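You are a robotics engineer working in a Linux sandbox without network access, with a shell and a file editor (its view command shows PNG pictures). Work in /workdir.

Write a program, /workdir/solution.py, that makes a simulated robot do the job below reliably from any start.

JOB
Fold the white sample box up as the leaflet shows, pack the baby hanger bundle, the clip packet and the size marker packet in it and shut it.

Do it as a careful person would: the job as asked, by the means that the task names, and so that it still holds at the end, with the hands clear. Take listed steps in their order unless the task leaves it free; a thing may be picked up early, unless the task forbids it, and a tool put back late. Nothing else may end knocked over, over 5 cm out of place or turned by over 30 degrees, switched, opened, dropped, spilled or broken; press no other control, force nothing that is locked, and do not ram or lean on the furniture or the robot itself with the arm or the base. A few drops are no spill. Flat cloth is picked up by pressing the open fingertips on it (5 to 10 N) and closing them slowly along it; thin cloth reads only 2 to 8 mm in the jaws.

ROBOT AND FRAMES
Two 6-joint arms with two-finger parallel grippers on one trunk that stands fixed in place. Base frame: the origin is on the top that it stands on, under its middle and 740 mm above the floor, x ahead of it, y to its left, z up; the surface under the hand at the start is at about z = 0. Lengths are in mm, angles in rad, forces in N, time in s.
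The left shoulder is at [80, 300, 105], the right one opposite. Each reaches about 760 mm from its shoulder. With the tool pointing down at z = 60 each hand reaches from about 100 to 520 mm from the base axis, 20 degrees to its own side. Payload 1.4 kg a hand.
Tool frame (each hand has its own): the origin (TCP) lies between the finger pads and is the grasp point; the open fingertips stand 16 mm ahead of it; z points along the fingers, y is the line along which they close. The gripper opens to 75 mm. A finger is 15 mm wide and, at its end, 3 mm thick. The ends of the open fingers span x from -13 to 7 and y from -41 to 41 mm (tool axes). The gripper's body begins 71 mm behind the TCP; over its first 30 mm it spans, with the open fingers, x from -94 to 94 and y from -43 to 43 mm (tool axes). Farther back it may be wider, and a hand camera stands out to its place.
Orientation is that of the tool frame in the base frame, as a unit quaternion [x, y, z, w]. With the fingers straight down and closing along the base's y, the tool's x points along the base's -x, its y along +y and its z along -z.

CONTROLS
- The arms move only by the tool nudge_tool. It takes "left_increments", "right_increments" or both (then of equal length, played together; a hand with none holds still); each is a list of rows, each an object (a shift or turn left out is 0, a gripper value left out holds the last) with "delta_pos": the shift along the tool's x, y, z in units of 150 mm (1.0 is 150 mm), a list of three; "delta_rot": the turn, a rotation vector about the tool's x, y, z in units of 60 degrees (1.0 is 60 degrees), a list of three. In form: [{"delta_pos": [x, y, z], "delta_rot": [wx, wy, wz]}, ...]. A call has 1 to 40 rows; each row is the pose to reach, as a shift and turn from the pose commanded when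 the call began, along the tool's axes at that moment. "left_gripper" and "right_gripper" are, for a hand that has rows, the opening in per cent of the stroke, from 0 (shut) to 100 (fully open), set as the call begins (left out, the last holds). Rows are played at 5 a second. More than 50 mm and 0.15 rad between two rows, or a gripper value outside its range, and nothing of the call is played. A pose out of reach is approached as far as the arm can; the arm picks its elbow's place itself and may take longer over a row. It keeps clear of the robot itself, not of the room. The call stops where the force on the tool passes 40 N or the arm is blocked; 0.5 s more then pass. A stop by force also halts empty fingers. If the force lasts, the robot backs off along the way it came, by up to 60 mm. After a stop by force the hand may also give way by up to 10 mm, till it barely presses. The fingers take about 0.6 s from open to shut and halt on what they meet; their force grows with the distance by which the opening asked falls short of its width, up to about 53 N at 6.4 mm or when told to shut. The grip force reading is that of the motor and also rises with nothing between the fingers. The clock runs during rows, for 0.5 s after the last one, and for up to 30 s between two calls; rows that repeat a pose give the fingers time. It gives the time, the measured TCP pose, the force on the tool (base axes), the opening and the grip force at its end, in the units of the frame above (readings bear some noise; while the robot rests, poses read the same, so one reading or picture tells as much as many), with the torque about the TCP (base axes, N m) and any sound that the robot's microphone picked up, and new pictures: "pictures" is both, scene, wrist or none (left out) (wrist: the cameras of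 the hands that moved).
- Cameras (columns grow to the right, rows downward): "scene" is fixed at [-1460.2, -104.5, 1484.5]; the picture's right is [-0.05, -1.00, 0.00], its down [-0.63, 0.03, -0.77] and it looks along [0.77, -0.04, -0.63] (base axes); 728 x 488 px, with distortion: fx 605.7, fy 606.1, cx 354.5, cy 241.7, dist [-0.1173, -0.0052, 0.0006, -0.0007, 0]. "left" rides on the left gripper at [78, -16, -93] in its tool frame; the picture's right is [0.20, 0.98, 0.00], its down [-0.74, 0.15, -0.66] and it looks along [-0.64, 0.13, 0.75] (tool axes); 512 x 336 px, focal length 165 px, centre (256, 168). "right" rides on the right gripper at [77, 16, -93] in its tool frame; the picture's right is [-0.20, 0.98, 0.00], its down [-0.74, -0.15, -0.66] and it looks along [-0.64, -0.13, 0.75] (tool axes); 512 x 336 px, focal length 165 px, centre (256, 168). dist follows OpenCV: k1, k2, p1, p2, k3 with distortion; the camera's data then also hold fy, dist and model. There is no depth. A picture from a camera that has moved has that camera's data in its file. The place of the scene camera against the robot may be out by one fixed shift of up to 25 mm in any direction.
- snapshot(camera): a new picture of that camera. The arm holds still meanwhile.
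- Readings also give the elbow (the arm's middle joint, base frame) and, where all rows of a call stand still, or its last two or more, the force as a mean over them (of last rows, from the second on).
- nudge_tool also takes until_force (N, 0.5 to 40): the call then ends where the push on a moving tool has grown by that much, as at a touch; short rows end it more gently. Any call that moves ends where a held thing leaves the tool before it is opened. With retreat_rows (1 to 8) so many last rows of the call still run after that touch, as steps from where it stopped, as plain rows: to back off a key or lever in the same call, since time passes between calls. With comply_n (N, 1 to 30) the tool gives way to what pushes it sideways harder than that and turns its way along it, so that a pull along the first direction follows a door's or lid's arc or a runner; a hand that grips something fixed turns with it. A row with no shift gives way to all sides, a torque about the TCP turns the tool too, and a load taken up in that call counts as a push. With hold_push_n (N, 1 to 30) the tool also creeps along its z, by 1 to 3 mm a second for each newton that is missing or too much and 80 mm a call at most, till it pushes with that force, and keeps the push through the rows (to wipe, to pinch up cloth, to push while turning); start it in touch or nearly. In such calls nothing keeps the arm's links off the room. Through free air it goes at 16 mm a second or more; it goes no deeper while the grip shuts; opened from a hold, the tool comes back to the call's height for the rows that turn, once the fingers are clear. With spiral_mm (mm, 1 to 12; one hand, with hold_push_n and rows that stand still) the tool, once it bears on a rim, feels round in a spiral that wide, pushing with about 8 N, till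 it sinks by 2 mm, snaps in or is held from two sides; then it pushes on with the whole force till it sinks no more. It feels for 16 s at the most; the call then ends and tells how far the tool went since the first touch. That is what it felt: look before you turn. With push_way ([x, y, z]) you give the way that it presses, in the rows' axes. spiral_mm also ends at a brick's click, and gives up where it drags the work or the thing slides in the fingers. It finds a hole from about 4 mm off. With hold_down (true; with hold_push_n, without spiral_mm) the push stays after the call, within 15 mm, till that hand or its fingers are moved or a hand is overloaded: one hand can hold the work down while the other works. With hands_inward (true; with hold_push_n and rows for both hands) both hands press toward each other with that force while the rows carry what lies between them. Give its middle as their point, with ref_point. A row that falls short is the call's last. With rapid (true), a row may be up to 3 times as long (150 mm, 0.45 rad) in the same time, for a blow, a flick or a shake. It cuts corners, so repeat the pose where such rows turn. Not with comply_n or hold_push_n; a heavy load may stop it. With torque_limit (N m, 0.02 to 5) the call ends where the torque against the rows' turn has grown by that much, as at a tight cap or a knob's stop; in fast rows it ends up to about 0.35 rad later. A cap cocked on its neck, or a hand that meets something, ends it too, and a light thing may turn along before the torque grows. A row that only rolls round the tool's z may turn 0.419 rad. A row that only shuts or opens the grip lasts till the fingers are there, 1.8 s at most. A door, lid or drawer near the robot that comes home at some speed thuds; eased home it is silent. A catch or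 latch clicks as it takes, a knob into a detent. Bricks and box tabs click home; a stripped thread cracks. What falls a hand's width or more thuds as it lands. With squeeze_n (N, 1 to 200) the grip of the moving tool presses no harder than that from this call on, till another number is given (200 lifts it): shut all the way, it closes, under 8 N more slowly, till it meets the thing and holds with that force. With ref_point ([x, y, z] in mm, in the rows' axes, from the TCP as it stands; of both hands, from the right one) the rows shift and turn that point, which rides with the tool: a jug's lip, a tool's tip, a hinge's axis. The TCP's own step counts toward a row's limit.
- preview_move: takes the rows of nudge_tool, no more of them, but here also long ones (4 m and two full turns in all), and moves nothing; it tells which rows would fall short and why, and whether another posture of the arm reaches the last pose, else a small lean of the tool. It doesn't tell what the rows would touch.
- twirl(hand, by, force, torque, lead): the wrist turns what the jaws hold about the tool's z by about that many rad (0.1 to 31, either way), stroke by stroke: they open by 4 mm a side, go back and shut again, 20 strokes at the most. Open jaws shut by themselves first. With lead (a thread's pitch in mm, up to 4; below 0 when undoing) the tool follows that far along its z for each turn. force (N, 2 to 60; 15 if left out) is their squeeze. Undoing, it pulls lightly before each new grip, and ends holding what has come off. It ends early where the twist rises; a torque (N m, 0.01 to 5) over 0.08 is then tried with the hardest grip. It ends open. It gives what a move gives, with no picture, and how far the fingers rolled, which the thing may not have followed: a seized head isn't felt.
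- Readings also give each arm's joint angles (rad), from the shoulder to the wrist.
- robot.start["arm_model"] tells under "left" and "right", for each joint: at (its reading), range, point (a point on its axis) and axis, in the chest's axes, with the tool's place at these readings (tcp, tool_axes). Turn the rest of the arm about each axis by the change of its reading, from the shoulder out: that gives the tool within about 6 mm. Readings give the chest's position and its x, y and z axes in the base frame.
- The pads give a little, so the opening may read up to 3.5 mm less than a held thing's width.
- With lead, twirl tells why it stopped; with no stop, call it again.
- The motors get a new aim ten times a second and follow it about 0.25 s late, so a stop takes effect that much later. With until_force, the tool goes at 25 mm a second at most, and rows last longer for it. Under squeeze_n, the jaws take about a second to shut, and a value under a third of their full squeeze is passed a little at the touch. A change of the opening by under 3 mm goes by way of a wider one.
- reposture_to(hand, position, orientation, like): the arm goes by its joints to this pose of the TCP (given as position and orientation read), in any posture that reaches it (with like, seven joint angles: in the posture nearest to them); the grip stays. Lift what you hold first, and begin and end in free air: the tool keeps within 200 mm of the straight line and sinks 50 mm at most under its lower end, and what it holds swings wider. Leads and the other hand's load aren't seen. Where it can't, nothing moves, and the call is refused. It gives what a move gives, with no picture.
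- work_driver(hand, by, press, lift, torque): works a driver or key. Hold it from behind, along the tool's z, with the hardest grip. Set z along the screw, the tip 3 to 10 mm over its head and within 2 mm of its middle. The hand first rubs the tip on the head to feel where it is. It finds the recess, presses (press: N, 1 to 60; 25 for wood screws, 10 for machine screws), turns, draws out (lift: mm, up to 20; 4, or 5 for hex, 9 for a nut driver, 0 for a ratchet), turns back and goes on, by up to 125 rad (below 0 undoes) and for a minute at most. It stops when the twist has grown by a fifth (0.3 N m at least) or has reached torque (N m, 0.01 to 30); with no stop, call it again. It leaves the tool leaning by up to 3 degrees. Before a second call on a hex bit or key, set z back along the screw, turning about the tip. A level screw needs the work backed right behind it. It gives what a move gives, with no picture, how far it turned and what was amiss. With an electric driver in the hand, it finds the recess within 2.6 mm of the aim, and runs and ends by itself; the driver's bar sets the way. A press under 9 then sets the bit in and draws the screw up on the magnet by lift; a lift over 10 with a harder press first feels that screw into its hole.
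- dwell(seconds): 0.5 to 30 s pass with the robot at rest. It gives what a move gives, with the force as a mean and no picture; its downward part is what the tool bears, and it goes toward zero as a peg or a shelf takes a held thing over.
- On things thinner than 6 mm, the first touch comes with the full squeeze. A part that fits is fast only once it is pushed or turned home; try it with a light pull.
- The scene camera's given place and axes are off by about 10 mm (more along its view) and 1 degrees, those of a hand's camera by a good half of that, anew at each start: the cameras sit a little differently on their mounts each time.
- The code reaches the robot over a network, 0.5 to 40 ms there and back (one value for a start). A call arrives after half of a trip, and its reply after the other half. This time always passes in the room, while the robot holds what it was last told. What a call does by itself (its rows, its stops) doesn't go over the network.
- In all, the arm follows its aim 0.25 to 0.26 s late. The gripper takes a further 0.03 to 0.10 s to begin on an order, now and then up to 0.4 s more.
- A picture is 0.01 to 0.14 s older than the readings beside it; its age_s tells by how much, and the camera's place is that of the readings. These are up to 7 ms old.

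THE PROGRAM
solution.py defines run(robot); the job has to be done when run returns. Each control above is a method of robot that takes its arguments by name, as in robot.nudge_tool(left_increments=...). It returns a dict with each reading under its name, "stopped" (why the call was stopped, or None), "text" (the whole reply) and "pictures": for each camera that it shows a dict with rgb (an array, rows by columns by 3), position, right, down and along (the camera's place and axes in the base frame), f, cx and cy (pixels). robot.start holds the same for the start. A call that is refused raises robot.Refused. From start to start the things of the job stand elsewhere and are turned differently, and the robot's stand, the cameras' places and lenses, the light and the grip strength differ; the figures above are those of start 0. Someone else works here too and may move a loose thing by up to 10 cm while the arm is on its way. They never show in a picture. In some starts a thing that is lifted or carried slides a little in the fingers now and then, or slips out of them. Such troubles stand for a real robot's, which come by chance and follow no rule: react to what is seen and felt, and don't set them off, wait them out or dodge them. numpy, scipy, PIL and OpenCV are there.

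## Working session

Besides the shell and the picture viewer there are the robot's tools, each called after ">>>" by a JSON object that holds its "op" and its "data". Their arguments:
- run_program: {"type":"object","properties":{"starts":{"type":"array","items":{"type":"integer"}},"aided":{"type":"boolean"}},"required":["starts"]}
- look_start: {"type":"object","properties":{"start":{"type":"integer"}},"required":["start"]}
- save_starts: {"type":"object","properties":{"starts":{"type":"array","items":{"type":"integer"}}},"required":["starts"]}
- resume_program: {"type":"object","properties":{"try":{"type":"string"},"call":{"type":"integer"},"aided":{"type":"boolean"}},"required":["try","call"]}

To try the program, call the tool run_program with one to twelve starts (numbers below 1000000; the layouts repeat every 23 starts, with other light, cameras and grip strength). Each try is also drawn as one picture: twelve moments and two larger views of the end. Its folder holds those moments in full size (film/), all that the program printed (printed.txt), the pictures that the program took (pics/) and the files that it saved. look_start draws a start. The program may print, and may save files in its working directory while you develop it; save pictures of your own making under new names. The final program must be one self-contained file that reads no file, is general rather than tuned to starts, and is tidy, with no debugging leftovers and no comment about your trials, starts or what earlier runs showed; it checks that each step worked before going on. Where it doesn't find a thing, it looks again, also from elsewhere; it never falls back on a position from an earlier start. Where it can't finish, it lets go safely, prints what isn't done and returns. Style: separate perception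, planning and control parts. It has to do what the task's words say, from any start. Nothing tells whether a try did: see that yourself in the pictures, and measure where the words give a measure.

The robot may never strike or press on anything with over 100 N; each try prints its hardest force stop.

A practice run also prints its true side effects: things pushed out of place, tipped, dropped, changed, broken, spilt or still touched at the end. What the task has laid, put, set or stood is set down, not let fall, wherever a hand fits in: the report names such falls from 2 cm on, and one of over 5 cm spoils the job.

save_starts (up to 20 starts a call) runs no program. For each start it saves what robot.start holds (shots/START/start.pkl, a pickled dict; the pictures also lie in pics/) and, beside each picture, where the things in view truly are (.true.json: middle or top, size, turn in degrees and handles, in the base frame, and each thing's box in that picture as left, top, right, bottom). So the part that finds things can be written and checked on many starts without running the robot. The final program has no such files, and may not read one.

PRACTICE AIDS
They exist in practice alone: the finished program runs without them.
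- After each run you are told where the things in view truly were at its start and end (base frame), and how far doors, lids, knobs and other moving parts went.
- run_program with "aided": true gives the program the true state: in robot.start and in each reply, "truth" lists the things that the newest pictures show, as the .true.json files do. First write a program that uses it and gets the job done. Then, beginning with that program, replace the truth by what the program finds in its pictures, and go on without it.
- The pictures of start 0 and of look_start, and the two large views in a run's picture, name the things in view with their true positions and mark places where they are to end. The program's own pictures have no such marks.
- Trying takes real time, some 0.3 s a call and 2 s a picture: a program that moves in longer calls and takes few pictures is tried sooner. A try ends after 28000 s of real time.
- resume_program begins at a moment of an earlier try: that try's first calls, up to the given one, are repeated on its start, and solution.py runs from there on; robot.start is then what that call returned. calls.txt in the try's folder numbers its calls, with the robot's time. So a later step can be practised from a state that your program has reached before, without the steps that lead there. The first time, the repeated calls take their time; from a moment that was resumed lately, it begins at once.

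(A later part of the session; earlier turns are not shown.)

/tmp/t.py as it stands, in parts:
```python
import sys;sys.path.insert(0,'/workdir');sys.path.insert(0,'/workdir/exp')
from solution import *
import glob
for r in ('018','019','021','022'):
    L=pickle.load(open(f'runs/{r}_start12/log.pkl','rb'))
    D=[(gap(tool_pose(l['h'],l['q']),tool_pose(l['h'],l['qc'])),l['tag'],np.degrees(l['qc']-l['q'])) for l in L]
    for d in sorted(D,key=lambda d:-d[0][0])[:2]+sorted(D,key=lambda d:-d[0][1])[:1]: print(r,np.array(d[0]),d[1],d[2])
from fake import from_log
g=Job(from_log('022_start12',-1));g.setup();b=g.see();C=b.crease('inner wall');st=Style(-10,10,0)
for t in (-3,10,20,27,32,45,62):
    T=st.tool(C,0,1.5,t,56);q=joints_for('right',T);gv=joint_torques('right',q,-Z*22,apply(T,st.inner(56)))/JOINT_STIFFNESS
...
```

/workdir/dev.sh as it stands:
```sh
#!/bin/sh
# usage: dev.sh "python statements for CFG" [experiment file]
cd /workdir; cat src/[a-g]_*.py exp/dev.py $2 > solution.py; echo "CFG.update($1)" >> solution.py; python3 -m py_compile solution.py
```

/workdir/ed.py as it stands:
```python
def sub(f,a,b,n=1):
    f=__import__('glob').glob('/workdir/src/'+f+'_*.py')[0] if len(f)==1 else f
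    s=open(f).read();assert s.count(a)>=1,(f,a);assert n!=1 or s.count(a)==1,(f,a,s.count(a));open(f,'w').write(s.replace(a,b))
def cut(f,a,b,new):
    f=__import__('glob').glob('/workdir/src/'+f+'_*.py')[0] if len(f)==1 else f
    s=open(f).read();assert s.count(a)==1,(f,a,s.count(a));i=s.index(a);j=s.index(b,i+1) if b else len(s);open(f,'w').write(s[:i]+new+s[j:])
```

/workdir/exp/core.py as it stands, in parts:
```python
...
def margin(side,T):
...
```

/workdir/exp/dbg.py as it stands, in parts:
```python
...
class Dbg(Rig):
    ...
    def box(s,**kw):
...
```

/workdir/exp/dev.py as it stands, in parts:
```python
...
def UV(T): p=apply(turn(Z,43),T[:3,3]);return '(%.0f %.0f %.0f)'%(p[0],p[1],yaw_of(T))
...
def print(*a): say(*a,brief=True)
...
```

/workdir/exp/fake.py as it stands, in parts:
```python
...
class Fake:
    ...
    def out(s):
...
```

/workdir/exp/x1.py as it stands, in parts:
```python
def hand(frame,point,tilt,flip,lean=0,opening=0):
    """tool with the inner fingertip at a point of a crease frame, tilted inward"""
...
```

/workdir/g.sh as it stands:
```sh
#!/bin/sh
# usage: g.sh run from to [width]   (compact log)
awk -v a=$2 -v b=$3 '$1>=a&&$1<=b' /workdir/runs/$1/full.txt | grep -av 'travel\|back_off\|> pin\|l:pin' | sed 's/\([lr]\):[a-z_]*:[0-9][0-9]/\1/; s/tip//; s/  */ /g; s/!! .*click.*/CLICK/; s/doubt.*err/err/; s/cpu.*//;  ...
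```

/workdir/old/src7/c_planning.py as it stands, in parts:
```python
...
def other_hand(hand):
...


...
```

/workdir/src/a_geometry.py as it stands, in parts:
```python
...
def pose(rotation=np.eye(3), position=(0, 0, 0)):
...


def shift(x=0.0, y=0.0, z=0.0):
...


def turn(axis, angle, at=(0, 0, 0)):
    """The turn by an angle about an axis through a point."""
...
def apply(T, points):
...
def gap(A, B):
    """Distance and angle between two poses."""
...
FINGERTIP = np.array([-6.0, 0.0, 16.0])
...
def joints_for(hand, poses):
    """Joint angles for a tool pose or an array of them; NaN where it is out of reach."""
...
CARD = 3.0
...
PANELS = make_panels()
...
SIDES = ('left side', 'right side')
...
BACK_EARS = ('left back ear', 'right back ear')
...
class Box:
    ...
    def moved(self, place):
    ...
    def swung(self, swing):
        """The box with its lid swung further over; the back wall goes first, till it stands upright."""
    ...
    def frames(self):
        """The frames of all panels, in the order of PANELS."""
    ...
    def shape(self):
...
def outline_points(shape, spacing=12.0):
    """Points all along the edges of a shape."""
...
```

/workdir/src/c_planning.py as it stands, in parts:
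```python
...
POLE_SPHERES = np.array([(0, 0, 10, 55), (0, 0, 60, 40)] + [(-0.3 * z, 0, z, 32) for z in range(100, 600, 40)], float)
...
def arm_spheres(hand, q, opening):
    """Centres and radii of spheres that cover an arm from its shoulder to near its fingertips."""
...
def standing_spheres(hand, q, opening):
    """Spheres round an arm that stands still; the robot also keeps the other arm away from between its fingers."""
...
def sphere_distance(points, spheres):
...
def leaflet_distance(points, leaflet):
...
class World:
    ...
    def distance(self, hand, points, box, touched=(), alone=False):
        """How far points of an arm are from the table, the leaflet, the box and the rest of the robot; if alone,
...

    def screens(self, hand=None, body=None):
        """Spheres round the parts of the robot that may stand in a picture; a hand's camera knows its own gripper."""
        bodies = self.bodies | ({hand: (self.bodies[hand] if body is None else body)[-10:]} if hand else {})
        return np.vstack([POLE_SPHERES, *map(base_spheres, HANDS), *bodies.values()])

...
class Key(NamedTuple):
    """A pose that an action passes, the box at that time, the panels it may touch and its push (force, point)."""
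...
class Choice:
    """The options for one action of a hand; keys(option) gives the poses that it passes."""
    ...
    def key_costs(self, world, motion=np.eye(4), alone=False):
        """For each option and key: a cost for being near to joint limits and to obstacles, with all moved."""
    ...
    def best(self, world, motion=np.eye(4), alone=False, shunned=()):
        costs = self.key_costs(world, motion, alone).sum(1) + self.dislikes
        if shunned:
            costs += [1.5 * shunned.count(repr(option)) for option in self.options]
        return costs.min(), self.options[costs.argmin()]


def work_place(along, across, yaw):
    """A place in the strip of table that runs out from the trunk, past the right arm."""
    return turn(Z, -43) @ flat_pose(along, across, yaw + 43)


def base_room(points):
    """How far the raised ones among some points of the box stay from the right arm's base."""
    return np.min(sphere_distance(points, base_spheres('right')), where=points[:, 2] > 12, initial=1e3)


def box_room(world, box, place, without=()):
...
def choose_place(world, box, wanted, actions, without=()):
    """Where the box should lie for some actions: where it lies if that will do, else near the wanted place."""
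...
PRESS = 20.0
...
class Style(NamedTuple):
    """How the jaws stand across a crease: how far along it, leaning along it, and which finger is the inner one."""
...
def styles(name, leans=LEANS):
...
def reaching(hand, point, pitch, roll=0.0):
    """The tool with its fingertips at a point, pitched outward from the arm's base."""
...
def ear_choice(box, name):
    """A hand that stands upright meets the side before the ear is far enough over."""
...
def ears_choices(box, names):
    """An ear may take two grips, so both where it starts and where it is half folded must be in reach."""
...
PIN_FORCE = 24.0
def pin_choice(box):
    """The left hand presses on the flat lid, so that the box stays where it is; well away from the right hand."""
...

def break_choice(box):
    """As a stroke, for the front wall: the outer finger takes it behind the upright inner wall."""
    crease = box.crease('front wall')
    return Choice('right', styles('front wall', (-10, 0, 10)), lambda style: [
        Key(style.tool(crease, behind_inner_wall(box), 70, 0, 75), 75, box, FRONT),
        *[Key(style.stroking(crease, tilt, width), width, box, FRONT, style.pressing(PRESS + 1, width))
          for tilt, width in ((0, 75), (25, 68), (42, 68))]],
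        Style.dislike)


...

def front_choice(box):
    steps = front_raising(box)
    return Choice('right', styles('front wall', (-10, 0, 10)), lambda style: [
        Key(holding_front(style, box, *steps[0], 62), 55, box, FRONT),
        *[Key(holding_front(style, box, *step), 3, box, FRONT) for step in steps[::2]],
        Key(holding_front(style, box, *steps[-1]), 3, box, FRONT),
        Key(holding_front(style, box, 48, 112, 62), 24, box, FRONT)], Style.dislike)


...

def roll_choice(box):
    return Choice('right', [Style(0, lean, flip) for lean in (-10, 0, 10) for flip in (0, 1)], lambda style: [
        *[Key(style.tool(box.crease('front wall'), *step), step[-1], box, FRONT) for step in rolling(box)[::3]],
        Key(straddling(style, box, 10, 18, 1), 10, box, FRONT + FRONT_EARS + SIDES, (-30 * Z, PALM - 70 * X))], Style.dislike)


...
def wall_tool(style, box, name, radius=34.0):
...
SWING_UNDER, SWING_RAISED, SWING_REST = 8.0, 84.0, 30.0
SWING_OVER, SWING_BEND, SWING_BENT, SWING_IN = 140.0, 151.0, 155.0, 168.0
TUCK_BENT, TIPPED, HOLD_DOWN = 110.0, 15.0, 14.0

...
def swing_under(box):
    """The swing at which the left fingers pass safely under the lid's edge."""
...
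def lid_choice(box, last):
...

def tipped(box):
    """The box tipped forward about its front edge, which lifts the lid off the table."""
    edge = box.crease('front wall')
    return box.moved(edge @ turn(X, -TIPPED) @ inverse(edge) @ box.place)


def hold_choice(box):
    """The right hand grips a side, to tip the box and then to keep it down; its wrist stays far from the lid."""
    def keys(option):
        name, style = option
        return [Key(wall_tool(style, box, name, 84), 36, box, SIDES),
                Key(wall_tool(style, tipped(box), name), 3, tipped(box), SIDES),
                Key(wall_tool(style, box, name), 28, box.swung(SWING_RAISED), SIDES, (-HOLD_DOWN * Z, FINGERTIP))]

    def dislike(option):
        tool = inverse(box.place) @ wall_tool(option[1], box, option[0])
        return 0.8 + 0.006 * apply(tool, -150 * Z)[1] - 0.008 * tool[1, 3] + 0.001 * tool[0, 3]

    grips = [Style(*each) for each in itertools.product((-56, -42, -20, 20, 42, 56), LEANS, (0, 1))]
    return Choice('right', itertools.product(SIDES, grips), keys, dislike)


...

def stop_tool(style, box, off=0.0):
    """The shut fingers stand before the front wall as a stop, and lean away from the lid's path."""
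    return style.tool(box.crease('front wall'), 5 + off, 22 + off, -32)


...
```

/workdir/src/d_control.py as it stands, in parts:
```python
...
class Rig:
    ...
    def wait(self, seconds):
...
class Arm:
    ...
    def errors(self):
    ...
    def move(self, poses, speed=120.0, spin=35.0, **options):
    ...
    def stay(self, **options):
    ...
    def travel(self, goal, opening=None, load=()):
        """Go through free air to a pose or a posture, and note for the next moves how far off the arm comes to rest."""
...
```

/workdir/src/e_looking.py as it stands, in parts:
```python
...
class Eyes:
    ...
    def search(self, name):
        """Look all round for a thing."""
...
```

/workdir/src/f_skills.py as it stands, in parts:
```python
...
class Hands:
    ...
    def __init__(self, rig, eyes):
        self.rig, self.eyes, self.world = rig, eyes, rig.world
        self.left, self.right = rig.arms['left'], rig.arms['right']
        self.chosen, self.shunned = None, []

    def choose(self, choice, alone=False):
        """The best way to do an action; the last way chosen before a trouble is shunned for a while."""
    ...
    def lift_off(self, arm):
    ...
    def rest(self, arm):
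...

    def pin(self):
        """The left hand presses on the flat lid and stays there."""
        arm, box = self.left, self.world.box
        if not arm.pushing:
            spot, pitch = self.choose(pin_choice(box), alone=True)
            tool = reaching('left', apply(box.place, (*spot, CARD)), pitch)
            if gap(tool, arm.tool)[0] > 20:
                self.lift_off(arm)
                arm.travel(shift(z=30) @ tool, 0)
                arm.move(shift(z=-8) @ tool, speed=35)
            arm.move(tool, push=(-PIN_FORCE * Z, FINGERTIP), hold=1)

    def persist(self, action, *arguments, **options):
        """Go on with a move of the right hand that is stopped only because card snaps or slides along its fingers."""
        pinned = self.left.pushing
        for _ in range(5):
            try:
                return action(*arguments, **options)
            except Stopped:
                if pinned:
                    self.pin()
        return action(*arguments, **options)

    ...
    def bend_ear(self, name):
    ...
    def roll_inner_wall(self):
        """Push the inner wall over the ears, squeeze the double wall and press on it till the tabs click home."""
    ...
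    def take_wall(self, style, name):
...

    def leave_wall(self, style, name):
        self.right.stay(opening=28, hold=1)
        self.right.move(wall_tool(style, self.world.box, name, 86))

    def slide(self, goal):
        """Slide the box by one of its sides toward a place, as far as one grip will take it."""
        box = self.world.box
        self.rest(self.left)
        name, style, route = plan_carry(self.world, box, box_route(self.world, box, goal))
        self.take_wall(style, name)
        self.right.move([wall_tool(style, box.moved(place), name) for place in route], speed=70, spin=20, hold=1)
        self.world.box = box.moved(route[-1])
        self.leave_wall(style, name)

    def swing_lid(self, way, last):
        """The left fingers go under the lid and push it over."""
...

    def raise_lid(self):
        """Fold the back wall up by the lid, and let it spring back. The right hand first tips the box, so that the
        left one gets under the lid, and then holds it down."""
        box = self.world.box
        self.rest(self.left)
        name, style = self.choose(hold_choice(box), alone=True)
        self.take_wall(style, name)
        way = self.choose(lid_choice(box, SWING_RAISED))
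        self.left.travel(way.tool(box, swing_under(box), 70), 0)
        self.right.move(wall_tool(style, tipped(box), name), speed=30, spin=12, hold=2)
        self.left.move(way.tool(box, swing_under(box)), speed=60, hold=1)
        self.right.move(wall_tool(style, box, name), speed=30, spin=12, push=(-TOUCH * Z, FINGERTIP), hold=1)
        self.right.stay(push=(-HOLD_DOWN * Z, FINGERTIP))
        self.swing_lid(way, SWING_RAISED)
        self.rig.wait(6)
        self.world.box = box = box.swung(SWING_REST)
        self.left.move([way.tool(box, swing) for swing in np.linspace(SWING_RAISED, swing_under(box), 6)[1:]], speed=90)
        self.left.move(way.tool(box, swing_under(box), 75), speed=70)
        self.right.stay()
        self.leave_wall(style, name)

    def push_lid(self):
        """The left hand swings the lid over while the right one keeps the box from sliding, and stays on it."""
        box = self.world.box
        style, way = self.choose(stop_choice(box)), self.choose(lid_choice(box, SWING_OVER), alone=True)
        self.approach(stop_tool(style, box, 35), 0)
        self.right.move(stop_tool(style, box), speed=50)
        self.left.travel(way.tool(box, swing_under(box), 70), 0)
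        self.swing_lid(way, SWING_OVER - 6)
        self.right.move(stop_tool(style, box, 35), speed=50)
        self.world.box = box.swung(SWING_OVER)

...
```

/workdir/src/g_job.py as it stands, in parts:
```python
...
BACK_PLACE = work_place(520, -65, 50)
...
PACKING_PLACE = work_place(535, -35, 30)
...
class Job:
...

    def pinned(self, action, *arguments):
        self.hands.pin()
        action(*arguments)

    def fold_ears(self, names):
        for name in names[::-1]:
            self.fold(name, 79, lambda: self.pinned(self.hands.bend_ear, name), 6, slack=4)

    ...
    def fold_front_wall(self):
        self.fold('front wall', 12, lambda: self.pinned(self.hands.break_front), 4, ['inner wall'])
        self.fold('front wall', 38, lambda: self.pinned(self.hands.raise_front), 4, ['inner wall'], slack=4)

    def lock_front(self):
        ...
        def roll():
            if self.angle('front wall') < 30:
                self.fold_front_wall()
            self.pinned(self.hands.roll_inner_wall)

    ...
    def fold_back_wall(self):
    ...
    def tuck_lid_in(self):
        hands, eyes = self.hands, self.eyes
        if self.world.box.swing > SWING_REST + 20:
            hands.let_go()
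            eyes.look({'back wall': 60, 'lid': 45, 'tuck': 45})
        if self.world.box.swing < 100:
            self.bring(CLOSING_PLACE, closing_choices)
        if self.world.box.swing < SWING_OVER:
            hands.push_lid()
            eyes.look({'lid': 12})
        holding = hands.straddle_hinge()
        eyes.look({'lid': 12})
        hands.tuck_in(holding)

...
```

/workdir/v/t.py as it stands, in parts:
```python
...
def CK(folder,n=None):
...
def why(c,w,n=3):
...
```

```bash
cd /workdir && sed -n "$(grep -n '^class EarWay' src/c_planning.py | cut -d: -f1),$(grep -n '^def behind_inner' src/c_planning.py | cut -d: -f1)p" src/c_planning.py; cat >> v/h.py <<'E'
def hit(w,hand,tool,opening,box,touched=()):
    c,r=arm_spheres(hand,joints_for(hand,tool),opening);out=[]
    for (name,panel),frame in zip(PANELS.items(),box.frames()):
        if name not in touched: d=panel.distance(frame,c)-r;out.append((round(d.min()),name,int(d.argmin())))
    for name,d in (('leaflet',leaflet_distance(c,w.leaflet)-r),('other',sphere_distance(c,w.bodies[other_hand(hand)])-r-20),('pole',sphere_distance(c,POLE_SPHERES)-r),('table',c[:,2]-r)): out.append((round(d.min()),name,int(d.argmin())))
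    return sorted(out)[:2]
E
cat v/h.py - > v/t.py <<'E'
w,ck=CK('070_start2',929);box=w.box
for name,st in (('left side',Style(-42,0,1)),('left side',Style(-42,-15,1)),('left side',Style(-42,0,0)),('right side',Style(56,-15,0))):
    print(name,st,hit(w,'right',wall_tool(st,box,name),28,box.swung(84),SIDES))
print('floor',hit(w,'right',reaching('right',apply(box.place,(-40,-20,3)),0,60),0,box.swung(84),()))
w,ck=CK('070_start8',567);box=w.box;print(UV(box.place),UV(w.leaflet),w.errors['left'].round(3))
acts=lambda box: ears_choices(box, BACK_EARS) + [pin_choice(box)]
for P in (BACK_PLACE,work_place(518,-40,50),work_place(517,-5,50),work_place(540,-65,50),work_place(520,-65,43),work_place(540,-50,43)):
    b=box.moved(P);print(UV(P),[round(c.best(w,alone=True)[0],1) for c in acts(b)],round(box_room(w,box,P)),round(base_room(apply(P,outline_points(box.shape(),20.)))))
w,ck=CK('070_start8',586);why(ear_choice(w.box,'right back ear'),w,2)
E
OPENBLAS_NUM_THREADS=1 python3 v/t.py 2>&1 | cut -c1-200; grep -a -A1 "> bend_ear right back" runs/070_start*/full.txt | grep -a choice | sed 's/runs.070_start//; s/.full.txt//; s/  */ /g' | cut -c1-80 | awk -F- '!s[$1]++'
```

```text
class EarWay(NamedTuple):
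    """The hand takes an ear from above, askew if the wrist needs that, and turns it as far as end."""
    lean: float
    flip: int
    askew: float
    end: float

    def style(self, box, name, depth):
        up = np.sign(box.crease(name)[2, 0])
        return Style(up * (27 - depth), up * self.lean, self.flip)

    def slant_outward(self, box, name):
        """Whether the fingers' slanted edges point away from the ear's crease."""
        crease = box.crease(name)
        return self.style(box, name, 0).holding(crease, 0, 30)[:3, 0] @ crease[:3, 1] < 0

    def tool(self, box, name, angle, depth=28.0, askew=0.0):
        radius = 32 if self.slant_outward(box, name) else 46
        return self.style(box, name, depth).holding(box.crease(name), angle, radius, askew)


def ear_rest(most):
    return 0.63 * most - 10


def ear_choice(box, name):
    """A hand that stands upright meets the side before the ear is far enough over."""
    now, touched = box.angles[name], (name, PANELS[name].parent)
    ends = [end for end in (EAR_OVER, 125, 110, 95, 80, 65) if ear_rest(end) > now + 10 or end == EAR_OVER]
    ways = [EarWay(*each) for each in itertools.product((48, 62, 76, 90, 105), (0, 1), (0, 12, 24), ends)]
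    ways = [way for way in ways if way.end < 115 or way.lean < (100 if way.end < EAR_OVER or way.slant_outward(box, name) else 85)]
    return Choice('right', ways, lambda way: [
        Key(way.tool(box, name, now, -12, way.askew), 50, box, touched),
        Key(way.tool(box, name, now, 28, way.askew), 50, box, touched),
        *[Key(way.tool(box, name, angle), 3, box, touched) for angle in np.linspace(now + way.askew, way.end + 2, 5)[1:]],
        Key(way.tool(box, name, max(ear_rest(way.end), now + way.askew), -12), 20, box, touched)],
        lambda way: (0.02 * (abs(way.lean - 70) + way.askew + EAR_OVER - way.end) + 0.5 * (way.end < EAR_OVER)
                     + (1.0 + 3 * (now > 68)) * (way.end == EAR_OVER and way.lean > 85)))


def ears_choices(box, names):
    """An ear may take two grips, so both where it starts and where it is half folded must be in reach."""
    return [ear_choice(each, name) for name in names for each in (box, box.folded({name: 40.0}))]


PIN_FORCE = 24.0


def pin_choice(box):
    """The left hand presses on the flat lid, so that the box stays where it is; well away from the right hand."""
    def keys(option):
        tool = reaching('left', apply(box.place, (*option[0], CARD)), option[1])
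        return [Key(shift(z=30) @ tool, 0, box), Key(tool, 0, box, (), (-PIN_FORCE * Z, FINGERTIP))]

    def dislike(option):
        (x, y), pitch = option
        return 0.005 * pitch + 0.002 * abs(x) + 0.004 * abs(y - (310 if box.locked else 240))

    spots = itertools.product((0, 45, 85), (290, 310, 345) if box.locked else (185, 215, 240, 280, 310))
    return Choice('left', itertools.product(spots, (0, 15, 25, 35)), keys, dislike)


def behind_inner_wall(box):
left side Style(along=-42, lean=0, flip=1) [(-7, 'left lid wing', 38), (11, 'inner wall', 2)]
left side Style(along=-42, lean=-15, flip=1) [(3, 'inner wall', 2), (4, 'wall top', 2)]
left side Style(along=-42, lean=0, flip=0) [(15, 'left lid wing', 18), (30, 'inner wall', 9)]
right side Style(along=56, lean=-15, flip=0) [(-4, 'right lid wing', 38), (11, 'wall top', 11)]
floor [(27, 'floor', 0), (30, 'table', 0)]
(517 -67 49) (537 255 -43) [ 1.4  0.5  0.2  3.1 -1.6 -4.1  0.   0.  -0.  -0.9 -0.3 -1.5  0.1 -0.5  0.  -1.8  9.3 -3.2]
(520 -65 50) [np.float64(3.5), np.float64(0.7), np.float64(0.8), np.float64(0.8), np.float64(0.5)] 77 91
(518 -40 50) [np.float64(3.0), np.float64(0.6), np.float64(0.4), np.float64(0.4), np.float64(0.3)] 57 87
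(517 -5 50) [np.float64(2.7), np.float64(0.2), np.float64(0.1), np.float64(0.1), np.float64(0.2)] 28 93
(540 -65 50) [np.float64(2.1), np.float64(0.6), np.float64(1.1), np.float64(1.1), np.float64(0.3)] 73 110
(520 -65 43) [np.float64(4.1), np.float64(0.6), np.float64(0.2), np.float64(0.2), np.float64(0.2)] 49 74
(540 -50 43) [np.float64(2.8), np.float64(0.4), np.float64(0.2), np.float64(0.2), np.float64(0.2)] 34 95
EarWay(lean=76, flip=0, askew=12, end=150.0) cost [ 0.3  0.8 12.1  0.   0.   0.   0. ] margin [26. 35. 43. 43. 34. 11. 32.]
    q [   7.   18.  101.   65.   13. -107.] clear [6, 1, -29, 26, 51, 45, 23] own [154. 133. 102.  87. 128. 154. 103.]
EarWay(lean=62, flip=0, askew=0, end=150.0) cost [ 0.   0.4 15.5  1.   0.   1.   0. ] margin [24. 33. 42. 39. 40.  2. 44.]
    q [  -0.   24.   95.   73.   25. -116.] clear [19, 5, -37, 0, 37, 16, 18] own [150. 129.  70.  61. 108. 140.  93.]
1-496 choice 10.0 EarWay(lean=90, flip=0, askew=0, end=125)
11-462 choice 1.9 EarWay(lean=90, flip=0, askew=0, end=110)
14-570 choice 1.2 EarWay(lean=76, flip=0, askew=24, end=150.0)
16-539 choice 2.1 EarWay(lean=90, flip=0, askew=0, end=125)
19-552 choice 1.1 EarWay(lean=76, flip=0, askew=0, end=150.0)
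2-507 choice 1.4 EarWay(lean=90, flip=0, askew=0, end=125)
20-533 choice 1.5 EarWay(lean=90, flip=0, askew=0, end=125)
3-549 choice 5.3 EarWay(lean=105, flip=0, askew=0, end=95)
4-495 choice 1.2 EarWay(lean=76, flip=0, askew=12, end=150.0)
5-491 choice 2.7 EarWay(lean=105, flip=0, askew=0, end=110)
8-586 choice 13.6 EarWay(lean=76, flip=0, askew=12, end=150.0)
```

```bash
cd /workdir && cat > v/e.py <<'E'
import sys;sys.path.insert(0,'/workdir')
from ed import *
sub('c','''        return costs.min(), self.options[costs.argmin()]

''','''        return costs.min(), self.options[costs.argmin()]

    def leaving_room(self, world, action, margin):
        """Each option's dislike grows by what an action of the other hand costs once this one stands at its last pose."""
        costs = self.key_costs(world, alone=True).sum(1) + self.dislikes
        added, least = np.full(len(costs), 500.0), action.best(world, alone=True)[0]
        for index in np.argsort(costs)[:16]:
            if costs[index] + least < min((costs + added).min() - 0.2, 1000):
                added[index] = action.best(world.with_arm(self.hand, self.tools[index, -1], margin))[0]
        self.dislikes = self.dislikes + np.minimum(added, 500.0)
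        return self

''')
sub('c','''    def screens(self, hand=None''','''    def with_arm(self, hand, tool, margin):
        """The world as it will be with a shut hand at a pose, and its arm grown by a margin."""
        world = copy.copy(self)
        world.bodies = self.bodies | {hand: standing_spheres(hand, joints_for(hand, tool), 0) + (0, 0, 0, margin)}
        return world

    def screens(self, hand=None''')
cut('c','def hold_choice(box)','def stop_tool(','''def tipping_choice(box):
    """The right hand grips a side and tips the box."""
    return Choice('right', [(name, style) for name in SIDES for style in styles(name)], lambda option: [
        Key(wall_tool(option[1], each, option[0], radius), opening, each, SIDES)
        for each, radius, opening in ((box, 95, 36), (box, 34, 36), (tipped(box), 34, 3))],
        lambda option: 0.01 * abs(option[1].lean) + 0.004 * abs(option[1].along))


def floor_tool(box, option):
    return reaching('right', apply(box.place, (*option[0], CARD)), *option[1:])


def floor_press_choice(box):
    """The right hand presses on the floor while the lid is first raised."""
    options = itertools.product(itertools.product((-55, -25), (-20, -40)), (-10, 0, 15), (0, 60, -60))
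    return Choice('right', options, lambda option: [
        Key(shift(z=80) @ floor_tool(box, option), 0, box),
        Key(floor_tool(box, option), 0, box.swung(SWING_RAISED), (), (-PRESS * Z, FINGERTIP))])


def raising_choices(box):
    return [tipping_choice(box), floor_press_choice(box), lid_choice(box, SWING_RAISED)]


''')
sub('c','TUCK_BENT, TIPPED, HOLD_DOWN = 110.0, 15.0, 14.0','TUCK_BENT, TIPPED = 110.0, 15.0')
cut('f','    def raise_lid(self)','    def push_lid(','''    def get_under_lid(self, way):
        """The right hand tips the box, so that the left fingers can pass under the lying lid."""
        box = self.world.box
        name, style = self.choose(tipping_choice(box), alone=True)
        self.take_wall(style, name)
        self.left.travel(way.tool(box, swing_under(box), 70), 0)
        self.right.move(wall_tool(style, tipped(box), name), speed=30, spin=12, hold=2)
        self.left.move(way.tool(box, swing_under(box)), speed=60, hold=1)
        self.right.move(wall_tool(style, tipped(box, 4), name), speed=30, spin=12, hold=1)
        self.right.stay(opening=28, hold=1)
        self.right.move(wall_tool(style, box, name, 95))

    def raise_lid(self):
        """Fold the back wall up by the lid while the right hand presses on the floor, and let it spring back."""
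        world, box = self.world, self.world.box
        self.rest(self.left)
        ways = lid_choice(box, SWING_RAISED)
        tool = floor_tool(box, self.choose(floor_press_choice(box).leaving_room(world, ways, 45), alone=True))
        way = ways.best(world.with_arm('right', tool, 45))[1]
        self.get_under_lid(way)
        self.right.travel(shift(z=80) @ tool, 0)
        self.right.move(shift(z=20) @ tool)
        self.right.move(shift(z=-5) @ tool, speed=35)
        self.right.move(tool, push=(-PRESS * Z, FINGERTIP))
        self.swing_lid(way, SWING_RAISED)
        self.rig.wait(6)
        world.box = box = box.swung(SWING_REST)
        self.left.move([way.tool(box, swing) for swing in np.linspace(SWING_RAISED, swing_under(box), 6)[1:]], speed=90)
        self.left.move(way.tool(box, swing_under(box), 75), speed=70)
        self.right.stay()
        self.right.move(shift(z=80) @ tool)

''')
sub('c','def tipped(box):','def tipped(box, angle=15.0):')
sub('c','turn(X, -TIPPED)','turn(X, -angle)')
sub('c','TUCK_BENT, TIPPED = 110.0, 15.0','TUCK_BENT = 110.0')
sub('f','''    def leave_wall(self, style, name):
        self.right.stay(opening=28, hold=1)
        self.right.move(wall_tool(style, self.world.box, name, 86))

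''','')
sub('f','''        self.leave_wall(style, name)
''','''        self.right.stay(opening=28, hold=1)
        self.right.move(wall_tool(style, self.world.box, name, 86))
''')
cut('f','    def pin(self):','    def persist(','''    def pin(self):
        """The left hand presses on the flat lid and stays there."""
        arm, (spot, pitch) = self.left, self.pin_spot
        tool = reaching('left', apply(self.world.box.place, (*spot, CARD)), pitch)
        if gap(tool, arm.tool)[0] > 20:
            self.lift_off(arm)
            arm.travel(shift(z=30) @ tool, 0)
            arm.move(shift(z=-8) @ tool, speed=35)
        arm.move(tool, push=(-PIN_FORCE * Z, FINGERTIP), hold=1)

    def pin_for(self, choice):
        """Pin the box, out of the way of an action of the right hand. Gives the best way to do that action."""
        world = self.world
        if not self.left.pushing or choice.best(world)[0] > choice.best(world, alone=True)[0] + 1:
            self.pin_spot = self.choose(pin_choice(world.box).leaving_room(world, choice, 10), alone=True)
            self.pin()
        return self.choose(choice)

''')
sub('f','self.chosen, self.shunned = None, []','self.chosen, self.shunned, self.pin_spot = None, [], None')
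for c in ('ear_choice(box, name)','break_choice(box)','front_choice(box)','roll_choice(box)'): sub('f',f'self.choose({c})',f'self.pin_for({c})')
cut('g','    def pinned(self','    def fold_ears','')
sub('g','lambda: self.pinned(self.hands.bend_ear, name)','lambda: self.hands.bend_ear(name)')
sub('g','lambda: self.pinned(self.hands.break_front)','self.hands.break_front')
sub('g','lambda: self.pinned(self.hands.raise_front)','self.hands.raise_front')
sub('g','self.pinned(self.hands.roll_inner_wall)','self.hands.roll_inner_wall()')
sub('g','''        if self.world.box.swing < 100:
''','''        if self.world.box.swing < 14:
            self.fold_back_wall()
        if self.world.box.swing < 100:
''')
E
python3 v/e.py; ./dev.sh "last=12"; grep -n "^for _n" exp/dev.py | cut -c1-300; cat v/h.py - > v/t.py <<'E'
import time
def pair(tl,ol,tr,orr):
    a,ra=arm_spheres('left',joints_for('left',tl),ol);b=standing_spheres('right',joints_for('right',tr),orr)
    return round((sphere_distance(a,b)-ra).min())
for s,n in ((2,929),(3,985),(19,907),(1,831),(4,853),(11,920)):
    w,ck=CK(f'070_start{s}',n);box=w.box;t=time.time()
    P=choose_place(w,box,PACKING_PLACE,raising_choices);box=box.moved(P);w.box=box
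    c,(name,st)=tipping_choice(box).best(w,alone=True)
    ways=lid_choice(box,84);c1,o=floor_press_choice(box).leaving_room(w,ways,45).best(w,alone=True);tr=floor_tool(box,o)
    c2,way=ways.best(w.with_arm('right',tr,45))
    print(s,UV(P),round(c,1),name,tuple(st),round(c1,1),o,round(c2,1),tuple(way),'pair',pair(way.tool(box,84),0,tr,0),round(time.time()-t,1))
for s,n in ((8,586),(1,496),(3,549),(5,491)):
    w,ck=CK(f'070_start{s}',n);box=w.box;t=time.time();e=ear_choice(box,'right back ear')
    print(s,pin_choice(box).leaving_room(w,e,10).best(w,alone=True),e.best(w,alone=True),round(time.time()-t,1))
E
OPENBLAS_NUM_THREADS=1 python3 v/t.py 2>&1 | cut -c1-200
```

```text
104:for _n in [n for n in vars(Hands) if n[0]!='_' and n not in('choose','approach','expect','pinch','take_panel','leave_panel','take_wall','leave_wall','hover','persist','lift_off','let_go','roll_up','level','hold_lid')]:
2 (539 -37 29) 0.1 left side (0, 0, 1) 0.4 ((-55, -20), 0, 60) 0.4 (75, 15, -80, (30, 35)) pair 77 1.3
3 (540 -36 28) 0.0 left side (0, 0, 1) 0.3 ((-55, -20), 0, 60) 0.3 (45, 0, -80, (30, 35)) pair 83 1.6
19 (604 -48 30) 0.2 left side (0, 15, 1) 0.4 ((-55, -20), 0, 60) 0.4 (30, -15, -100, (25, 25)) pair 85 2.3
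1 (541 -33 36) 0.2 left side (0, 15, 1) 0.7 ((-55, -20), 0, 60) 0.7 (45, -15, -80, (30, 35)) pair 93 2.1
4 (538 -35 36) 0.2 left side (0, 15, 1) 2.1 ((-55, -20), 15, -60) 1.6 (60, 15, 80, (30, 35)) pair 79 4.1
11 (602 -49 30) 0.2 left side (0, 15, 1) 0.1 ((-55, -20), 0, 60) 0.1 (45, 0, -100, (25, 25)) pair 79 1.0
8 (np.float64(0.6829116370166133), ((85, 345), 25)) (np.float64(0.1666370114012286), EarWay(lean=76, flip=0, askew=0, end=150.0)) 2.5
1 (np.float64(0.8503199993466067), ((85, 345), 25)) (np.float64(0.1728693369177119), EarWay(lean=76, flip=0, askew=0, end=150.0)) 2.2
3 (np.float64(1.6078233445147285), ((85, 345), 35)) (np.float64(1.12), EarWay(lean=76, flip=0, askew=0, end=125)) 2.0
5 (np.float64(1.015712263711674), ((85, 345), 25)) (np.float64(0.5807122637116741), EarWay(lean=76, flip=0, askew=0, end=150.0)) 1.6
```

```bash
cd /workdir && sed -n "$(grep -n '^def holding_front' src/c_planning.py | cut -d: -f1),$(grep -n '^def sides_choices' src/c_planning.py | cut -d: -f1)p" src/c_planning.py; n=$(grep -a "== 6" runs/070_start12/full.txt | awk '{print $1}'); ./g.sh 070_start12 $n 563 125 | grep -av "> rest\|> lift\|choice 0" | awk 'NR<=66'
```

```text
def holding_front(style, box, front, total, radius=24.0):
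    """The tool on the inner wall, with the front wall at one angle and the inner wall's slope at another."""
    crease = box.folded({'front wall': front}).crease('inner wall')
    return style.holding(crease, total - front - box.angles['wall top'], radius)


def front_raising(box):
    return np.linspace((box.angles['front wall'], max(95.0, sum(box.angles[name] for name in FRONT))), (90, 142), 6)


def front_choice(box):
    steps = front_raising(box)
    return Choice('right', styles('front wall', (-10, 0, 10)), lambda style: [
        Key(holding_front(style, box, *steps[0], 62), 55, box, FRONT),
        *[Key(holding_front(style, box, *step), 3, box, FRONT) for step in steps[::2]],
        Key(holding_front(style, box, *steps[-1]), 3, box, FRONT),
        Key(holding_front(style, box, 48, 112, 62), 24, box, FRONT)], Style.dislike)


DOUBLE_WALL = 9.5
LATCHED = dict.fromkeys(FRONT + FRONT_EARS + SIDES, 89.5)


def rolling(box):
    """Where the inner fingertip goes to roll the inner wall over, as (y, z, tilt, opening) at the front wall's crease.
    It pushes that wall, unless it already hangs inward; then the outer finger first stands the front wall up."""
    crease, angles, path = box.crease('front wall'), np.array([box.angles[name] for name in FRONT]), []
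    if angles.sum() > 150:
        for front, off in [(angles[0], 14)] + [(front, 0) for front in np.linspace(angles[0], 91, 4)]:
            y, z = apply(turn(X, front), (0, PANELS['front wall'].length, -CARD / 2))[1:]
            path.append((y + off - 2 - STROKE * cosd(12), z - 12 + STROKE * sind(12), -12, STROKE))
        path += [(-56, 64, -15, 60), (-45, 61, -15, 48), (-37, 55, -10, 39)]
    else:
        steps = [(*angles, 17, 0, 18)]
        steps += [(front, angles[1] + k / 2, min(angles[2] + 4 * k, 78), 17 + k, -k, 1.5)
                  for k, front in enumerate(np.linspace(angles[0], 90, 6)[1:], 1)]
        steps += [(90, 12, 78, 25, -5, 1.5), (90, 13, 93, 28, -5, 1.5), (90, 15, 105, 31, -5, 1.5)]
        for *state, along, tilt, off in steps:
            y, z = apply(inverse(crease) @ box.folded(dict(zip(FRONT, state))).panel('inner wall'), (0, along, -off))[1:]
            path.append((y + 3 * max(0.0, sind(sum(state))), z, tilt, 50))
    return path + [(-29.5, 48, -4, 31), (-24.5, 41, -3, 26), (-19.5, 35, -2, 21), (-14.5, 30, -1, 16), (-8.5, 27, 0, 10)]


def straddling(style, box, opening, height, palm=0.0):
    """The outer finger against the front wall; with palm = 1 the hand leans so that its body meets the wall's top."""
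    side = -1 if style.flip else 1
    leaned = Style(-side * 35 * palm, style.lean + palm * (side * 24 - style.lean), style.flip)
    return leaned.tool(box.crease('front wall'), 1.5 - opening, height, 0, opening)


def roll_choice(box):
    return Choice('right', [Style(0, lean, flip) for lean in (-10, 0, 10) for flip in (0, 1)], lambda style: [
        *[Key(style.tool(box.crease('front wall'), *step), step[-1], box, FRONT) for step in rolling(box)[::3]],
        Key(straddling(style, box, 10, 18, 1), 10, box, FRONT + FRONT_EARS + SIDES, (-30 * Z, PALM - 70 * X))], Style.dislike)


def sides_choices(box):
423 read [420, 423] agree 0.85/296 err(0.1 -1.1 -0.2) fw44+3 wt12-4 
423 == 6 roll the inner wall over t758
423 > roll_inner_wall
427 r98 [-1 -174 73] e[0 0 0]0d F[0 -6 2] g50.2 
428 r01 [-2 -153 68] e[-2 -6 -3]1d F[-1 -7 3] g49.9 fw=52 iw=58
429 r01 [-2 -137 73] e[-2 -4 0]0d F[-1 -8 2] g49.9 fw=61 wt=13 iw=62
430 r01 [-2 -122 74] e[-2 -2 1]0d F[-1 -7 1] g49.9 fw=72 wt=15 iw=66
431 r01 [1 -106 71] e[1 1 0]1d F[-1 -8 2] g49.9 fw=80 wt=16 iw=73
432 r01 [3 -92 67] e[3 2 1]2d F[-1 -7 2] g49.9 fw=83 wt=18 iw=79
433 r01 [3 -90 67] e[2 1 1]1d F[-1 -7 2] g49.9 
434 r01 [2 -88 60] e[2 0 2]1d F[0 -7 2] g49.9 wt=20 iw=88
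435 r01 [2 -87 53] e[2 1 3]1d F[0 -4 4] g50.0 wt=21 iw=95
436 r01 [1 -81 50] e[1 -2 2]1d F[-1 -6 4] g31.1 fw=87 wt=22 iw=102 lfe=89
437 r01 [2 -83 49] e[0 0 0]0d F[0 1 0] g27.2 iw=110
439 r01 [1 -82 46] e[1 -1 4]1d F[1 -4 7] g26.0 wt=24
440 r01 [0 -83 37] e[0 1 1]0d F[0 -3 8] g20.4 fw=90 wt=26 iw=126
441 r01 [-1 -85 36] e[0 1 5]1d F[0 -4 11] g16.6 wt=36 iw=124 ls=87
442 r01 [0 -89 34] e[0 0 5]0d F[-2 -1 10] g7.8 wt=55
442 > press_wall_top 
443 r14 [-2 -83 27] e[-2 6 -2]1d F[-2 3 0] g24.2 wt=41 iw=115
444 r15 [14 -82 27] e[-10 -2 0]2d F[-1 -1 3] g24.0 (505 -67 49) wt=38 iw=120
445 r16 [15 -89 25] e[-9 -2 1]3d F[-2 6 2] g8.4 wt=58 iw=122
446 r19 [15 -88 23] e[-10 -2 0]2d F[-1 4 20] g8.4 rs=88
447 r19 [15 -86 19] e[-9 0 -4]2d F[-1 2 26] g8.4 wt=59 iw=121
448 r19 [16 -85 18] e[-9 1 -5]2d F[-1 3 28] g8.4 
449 r19 [16 -86 19] e[-8 1 -5]1d F[-2 2 27] g8.4 
450 r24 [16 -85 18] e[-9 1 -5]2d F[-1 2 27] g8.4 wt=60 iw=120
451 r25 [15 -88 26] e[-9 -2 -6]2d F[-1 1 -4] g8.4 
452 r14 [17 -83 29] e[-7 3 -3]2d F[-1 2 -3] g22.2 fw=89 wt=48 iw=111
453 r15 [20 -82 28] e[-5 -2 2]1d F[-2 0 5] g27.5 (504 -68 49) wt=46 iw=109
454 r16 [21 -88 28] e[0 0 0]0d F[0 -2 0] g11.8 (503 -68 49) fw=90 wt=56 iw=120
455 trying again, as a move was stopped in row 2 (right hand): the held thing left the tool
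459 read [459] agree 0.81/142 err(-1.3 0.7 -0.3) wt34-26 iw73+25 
462 read [459, 462] agree 0.86/341 err(0.0 1.4 -0.1) wt34-26 iw73+28 
463 > roll_inner_wall
467 r98 [0 -100 47] e[0 1 4]1d F[2 1 2] g74.4 
468 r01 [0 -88 40] e[0 -1 -3]0d F[0 -6 1] g74.4 (502 -79 48) t1
469 r01 [1 -81 49] e[1 -5 -1]1d F[0 -7 1] g74.4 (502 -79 48) t2 fw=58 bw=2
470 r01 [0 -69 55] e[0 -4 1]1d F[-1 -7 1] g74.5 fw=71
471 r01 [1 -60 57] e[1 -8 2]2d F[-1 -6 1] g74.5 (502 -79 48) t3 fw=80 bw=3
472 r01 [-1 -65 62] e[-1 -2 4]1d F[1 4 -1] g59.9 (502 -79 48) t4 fw=84 lfe=89
473 r01 [-1 -68 57] e[0 0 1]0d F[0 3 -1] g47.8 (502 -79 48) t3 fw=89 rfe=90
474 r01 [0 -73 49] e[1 -1 -4]1d F[1 -7 1] g37.4 (502 -79 48) t1 wt=37 iw=83 bw=1
475 r01 [1 -78 50] e[0 0 0]0d F[-1 -1 0] g34.3 (502 -80 48) t1 fw=86 wt=39 iw=91
477 r01 [1 -77 49] e[0 0 1]0d F[0 -6 1] g29.6 fw=90 iw=89
478 r01 [0 -81 49] e[0 0 0]0d F[-1 0 0] g25.5 fw=89 wt=41 iw=95
480 r01 [1 -79 45] e[0 0 3]0d F[0 -7 3] g24.3 fw=90 wt=43 iw=98
481 r01 [1 -83 44] e[0 0 0]0d F[-1 1 1] g23.8 fw=88 iw=102
483 r01 [1 -81 40] e[0 1 4]0d F[-1 -4 6] g21.0 fw=90 wt=46
484 r01 [1 -85 37] e[0 0 0]0d F[-1 2 0] g16.5 wt=49 iw=115
485 trying again, as a move was stopped in row 2 (right hand): the held thing left the tool
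489 read [489] agree 0.78/145 err(-0.5 -1.5 0.4) fw52+5 wt34-26 iw73+22 
492 read [489, 492] agree 0.86/365 err(-0.9 -1.0 0.1) fw52+5 wt34-26 iw73+24 
493 l10 [85 236 39] e[0 -3 -5]0d F[0 1 -3] g0.0 
496 > roll_inner_wall
500 r98 [-1 -101 48] e[0 0 3]0d F[-1 0 2] g74.9 
501 r01 [-2 -89 42] e[-1 -2 -3]1d F[0 -5 1] g74.9 
502 r01 [-1 -82 49] e[-1 -5 -1]1d F[-1 -7 -1] g74.9 (497 -82 47) t1 fw=59
503 r01 [-1 -70 53] e[-1 -4 -2]1d F[-1 -7 1] g74.7 fw=72
504 r01 [-2 -61 57] e[-1 -7 1]1d F[-2 -8 1] g74.8 fw=81
505 r01 [-2 -66 61] e[-1 -1 3]1d F[-1 4 -1] g59.7 (497 -82 47) t2 fw=84 bw=2
506 r01 [-1 -68 57] e[-1 2 0]1d F[-1 4 -1] g48.0 (497 -82 47) t1 fw=90 lfe=90 rfe=90
507 r01 [0 -73 50] e[0 2 -3]2d F[-1 -8 2] g39.5 (496 -82 47) wt=36 iw=78 bw=0
508 r01 [0 -78 47] e[0 1 -1]1d F[-1 -7 0] g29.0 wt=40 iw=92
509 r01 [0 -80 45] e[0 1 3]1d F[-1 -5 3] g29.3 fw=87 wt=41 iw=95
510 r01 [1 -83 40] e[1 1 4]1d F[-1 -7 4] g21.2 fw=89 wt=46 iw=106
```

```bash
cd /workdir && grep -a "^45[45] " runs/070_start12/full.txt | cut -c1-170; for s in 1 2 3 4 5 8 11 14 16 19 20 12; do f=runs/070_start$s/full.txt; a=$(grep -a "== 6" $f | awk '{print $1}'); b=$(grep -a "== 7\|FAIL step 6" $f | awk '{print $1}'|head -1); echo -n "S$s: "; awk -v a=$a -v b=$b '$1>=a&&$1<=b' $f | python3 -c "
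import sys,re
wt=iw=None;out=[];last=''
for l in sys.stdin:
    m=re.search(r' wt=(\d+)',l);wt=m.group(1) if m else wt
    t=l.split()
    if '> roll_inner' in l: out.append('| ROLL')
    elif '> press_wall' in l: out.append(f'P(wt{wt})')
    elif 'click' in l: out.append('CLICK')
    elif 'trying' in l: out.append('TRY')
    elif 'held thing' in l: out.append('x')
    elif t[1] in('r16',): out.append('['+re.search(r' g([\d.]+)',l).group(1)+f':{wt}')
    elif t[1] in ('r19','r24','r22'): out.append(re.search(r' g([\d.]+)',l).group(1)+f':{wt}')
print(' '.join(out))"; done
```

```text
454   r:press_wall_top:2516 tip[21 -88 28] e[0 0 0]0d F[0 -2 0] g11.8 (503 -68 49) fw=90 wt=56 iw=120
454  > pin
454    choice 0.2 ((85, 240), 15)
455   l:pin:2327 tip[80 243 7] e[0 0 0]0d F[3 5 -2] g0.0 (504 -68 49) iw=118
455 trying again, as a move was stopped in row 2 (right hand): the held thing left the tool; the commanded pose is now the measured one
455  > back_off right
S1: | ROLL P(wt51) CLICK
S2: | ROLL P(wt54) CLICK
S3: | ROLL P(wt45) TRY | ROLL | ROLL P(wt56) CLICK
S4: | ROLL P(wt45) CLICK
S5: | ROLL P(wt54) CLICK
S8: | ROLL P(wt44) CLICK
S11: | ROLL P(wt45) CLICK
S14: | ROLL P(wt23) TRY | ROLL P(wt57) CLICK
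S16: | ROLL TRY | ROLL P(wt47) TRY | ROLL P(wt58) CLICK
S19: | ROLL TRY | ROLL TRY | ROLL P(wt44) CLICK
S20: | ROLL P(wt53) TRY | ROLL P(wt57) CLICK
S12: | ROLL P(wt55) TRY | ROLL TRY | ROLL P(wt57) TRY | ROLL TRY
```

```bash
cd /workdir && cat > lock.sh <<'E'
#!/bin/sh
for d in runs/$1_start*; do f=$d/full.txt; a=$(grep -a "== 6" $f | awk '{print $1}'); b=$(grep -a "== 7\|FAIL step 6" $f | awk '{print $1}'|head -1); echo -n "${d#*start}: "; awk -v a=$a -v b=$b '$1>=a&&$1<=b' $f | python3 -c "
import sys,re
wt=iw=None;out=[];last=''
for l in sys.stdin:
    m=re.search(r' wt=(\d+)',l);wt=m.group(1) if m else wt
    t=l.split()
    if '> roll_inner' in l: out.append('| ROLL'+t[0])
    elif '> press_wall' in l: out.append(f'P(wt{wt})')
    elif 'click' in l: out.append('CLICK')
    elif 'trying' in l: out.append('TRY')
    elif t[1].startswith('r:press_wall_top'):
        g=float(re.search(r' g(-?[\d.]+)',l).group(1));F=int(re.search(r'F\[\S+ \S+ (\S+)\]',re.sub(r'\[ +','[',re.sub(' +',' ',l))).group(1))
        s='o' if g>18 else f'{g}:{wt}' if F>22 else ''
        if s and s!=last: out.append(s)
        last=s
print(' '.join(out))"; done
E
chmod +x lock.sh; ./lock.sh 070; ./g.sh 070_start12 511 527 110
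```

```text
1: | ROLL420 P(wt51) o 8.8:59 8.8:61 8.8:62 8.3:62 o 9.2:63 9.4:68 CLICK 9.6:80 12.7:88
11: | ROLL382 P(wt45) o 9.3:59 9.3:61 9.4:63 9.6:78 o 8.9:62 9.0:64 o 9.4:70 9.5:76 CLICK 9.4:80 12.7:90
12: | ROLL423 P(wt55) o 8.4:59 8.4:60 o TRY | ROLL463 TRY | ROLL496 P(wt57) o 8.3:58 8.3:60 o TRY | ROLL538 TRY
14: | ROLL456 P(wt23) o 9.0:59 9.0:60 o TRY | ROLL497 P(wt57) o 9.3:60 9.3:61 o 9.2:62 9.4:66 9.2:75 CLICK 9.3:81 12.6:89
16: | ROLL408 TRY | ROLL431 P(wt47) o 8.9:60 8.9:61 8.9:63 9.3:69 o TRY | ROLL471 P(wt58) o 8.6:60 8.6:62 o 9.3:70 CLICK 9.4:80 12.5:86
19: | ROLL423 TRY | ROLL448 TRY | ROLL475 P(wt44) o 8.4:59 8.4:60 o 9.0:66 9.4:73 CLICK 9.5:81 12.8:87
2: | ROLL433 P(wt54) o 8.4:59 8.4:60 o 8.9:61 9.3:67 9.4:80 CLICK 8.9:80
20: | ROLL433 P(wt53) o 8.0:59 8.1:60 o TRY | ROLL473 P(wt57) o 8.9:62 9.0:66 CLICK 9.4:80 13.8:84
3: | ROLL408 P(wt45) o 8.7:59 8.7:60 o TRY | ROLL454 | ROLL477 P(wt56) o 8.8:59 8.8:60 o 9.2:62 9.5:74 CLICK 9.6:81 13.3:88
4: | ROLL406 P(wt45) o 8.9:59 8.9:60 8.9:62 o 9.0:60 9.0:62 o 9.8:68 9.6:79 CLICK 12.9:86
5: | ROLL405 P(wt54) o 9.1:60 9.3:65 9.5:69 o 8.9:60 o 9.5:72 CLICK 9.8:80 12.6:82
8: | ROLL505 P(wt44) o 8.6:59 8.6:60 o 9.3:60 9.3:63 9.3:69 8.9:69 o 9.5:67 9.6:71 CLICK 9.7:80 12.8:84
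511 r01 [1 -85 35] e[0 0 0]0d F[-1 0 2] g19.4 wt=48 iw=112
511 choice 0.3 ((85, 215), 15)
513 r01 [1 -85 33] e[1 1 1]0d F[0 0 4] g16.5 wt=50
514 r01 [1 -89 32] e[1 1 3]0d F[0 -2 10] g7.8 wt=57 iw=122 bw=-2
514 > press_wall_top 
515 r14 [-1 -83 26] e[-1 6 -2]2d F[1 1 3] g24.3 wt=48 iw=109
516 r15 [21 -83 24] e[-8 0 -2]3d F[-2 1 4] g24.4 (497 -79 48) wt=46 iw=113 bw=-0
517 r16 [21 -90 24] e[-8 -1 0]3d F[-1 9 2] g8.2 wt=58 iw=121
518 r19 [22 -89 22] e[-7 0 -1]2d F[-1 6 20] g8.2 bw=-2
519 r19 [22 -88 19] e[-8 1 -5]2d F[-1 4 27] g8.3 
520 r19 [22 -87 18] e[-7 2 -6]2d F[-2 5 30] g8.3 wt=60 iw=120
521 r19 [23 -88 19] e[-6 1 -4]2d F[1 5 29] g8.3 
522 r24 [23 -87 18] e[-6 2 -6]2d F[-1 4 29] g8.3 
523 r25 [22 -90 24] e[-8 0 -8]2d F[1 0 -4] g8.3 
524 r14 [25 -84 29] e[-4 5 -3]2d F[0 -1 -2] g21.8 wt=48 iw=111 bw=-0
525 r15 [26 -84 27] e[-3 -1 1]1d F[-1 0 5] g22.6 wt=47 iw=113
526 r16 [27 -89 27] e[0 0 0]0d F[0 -1 0] g10.6 wt=56 iw=120
526 choice 0.3 ((85, 215), 15)
527 trying again, as a move was stopped in row 3 (right hand): the held thing left the tool
```

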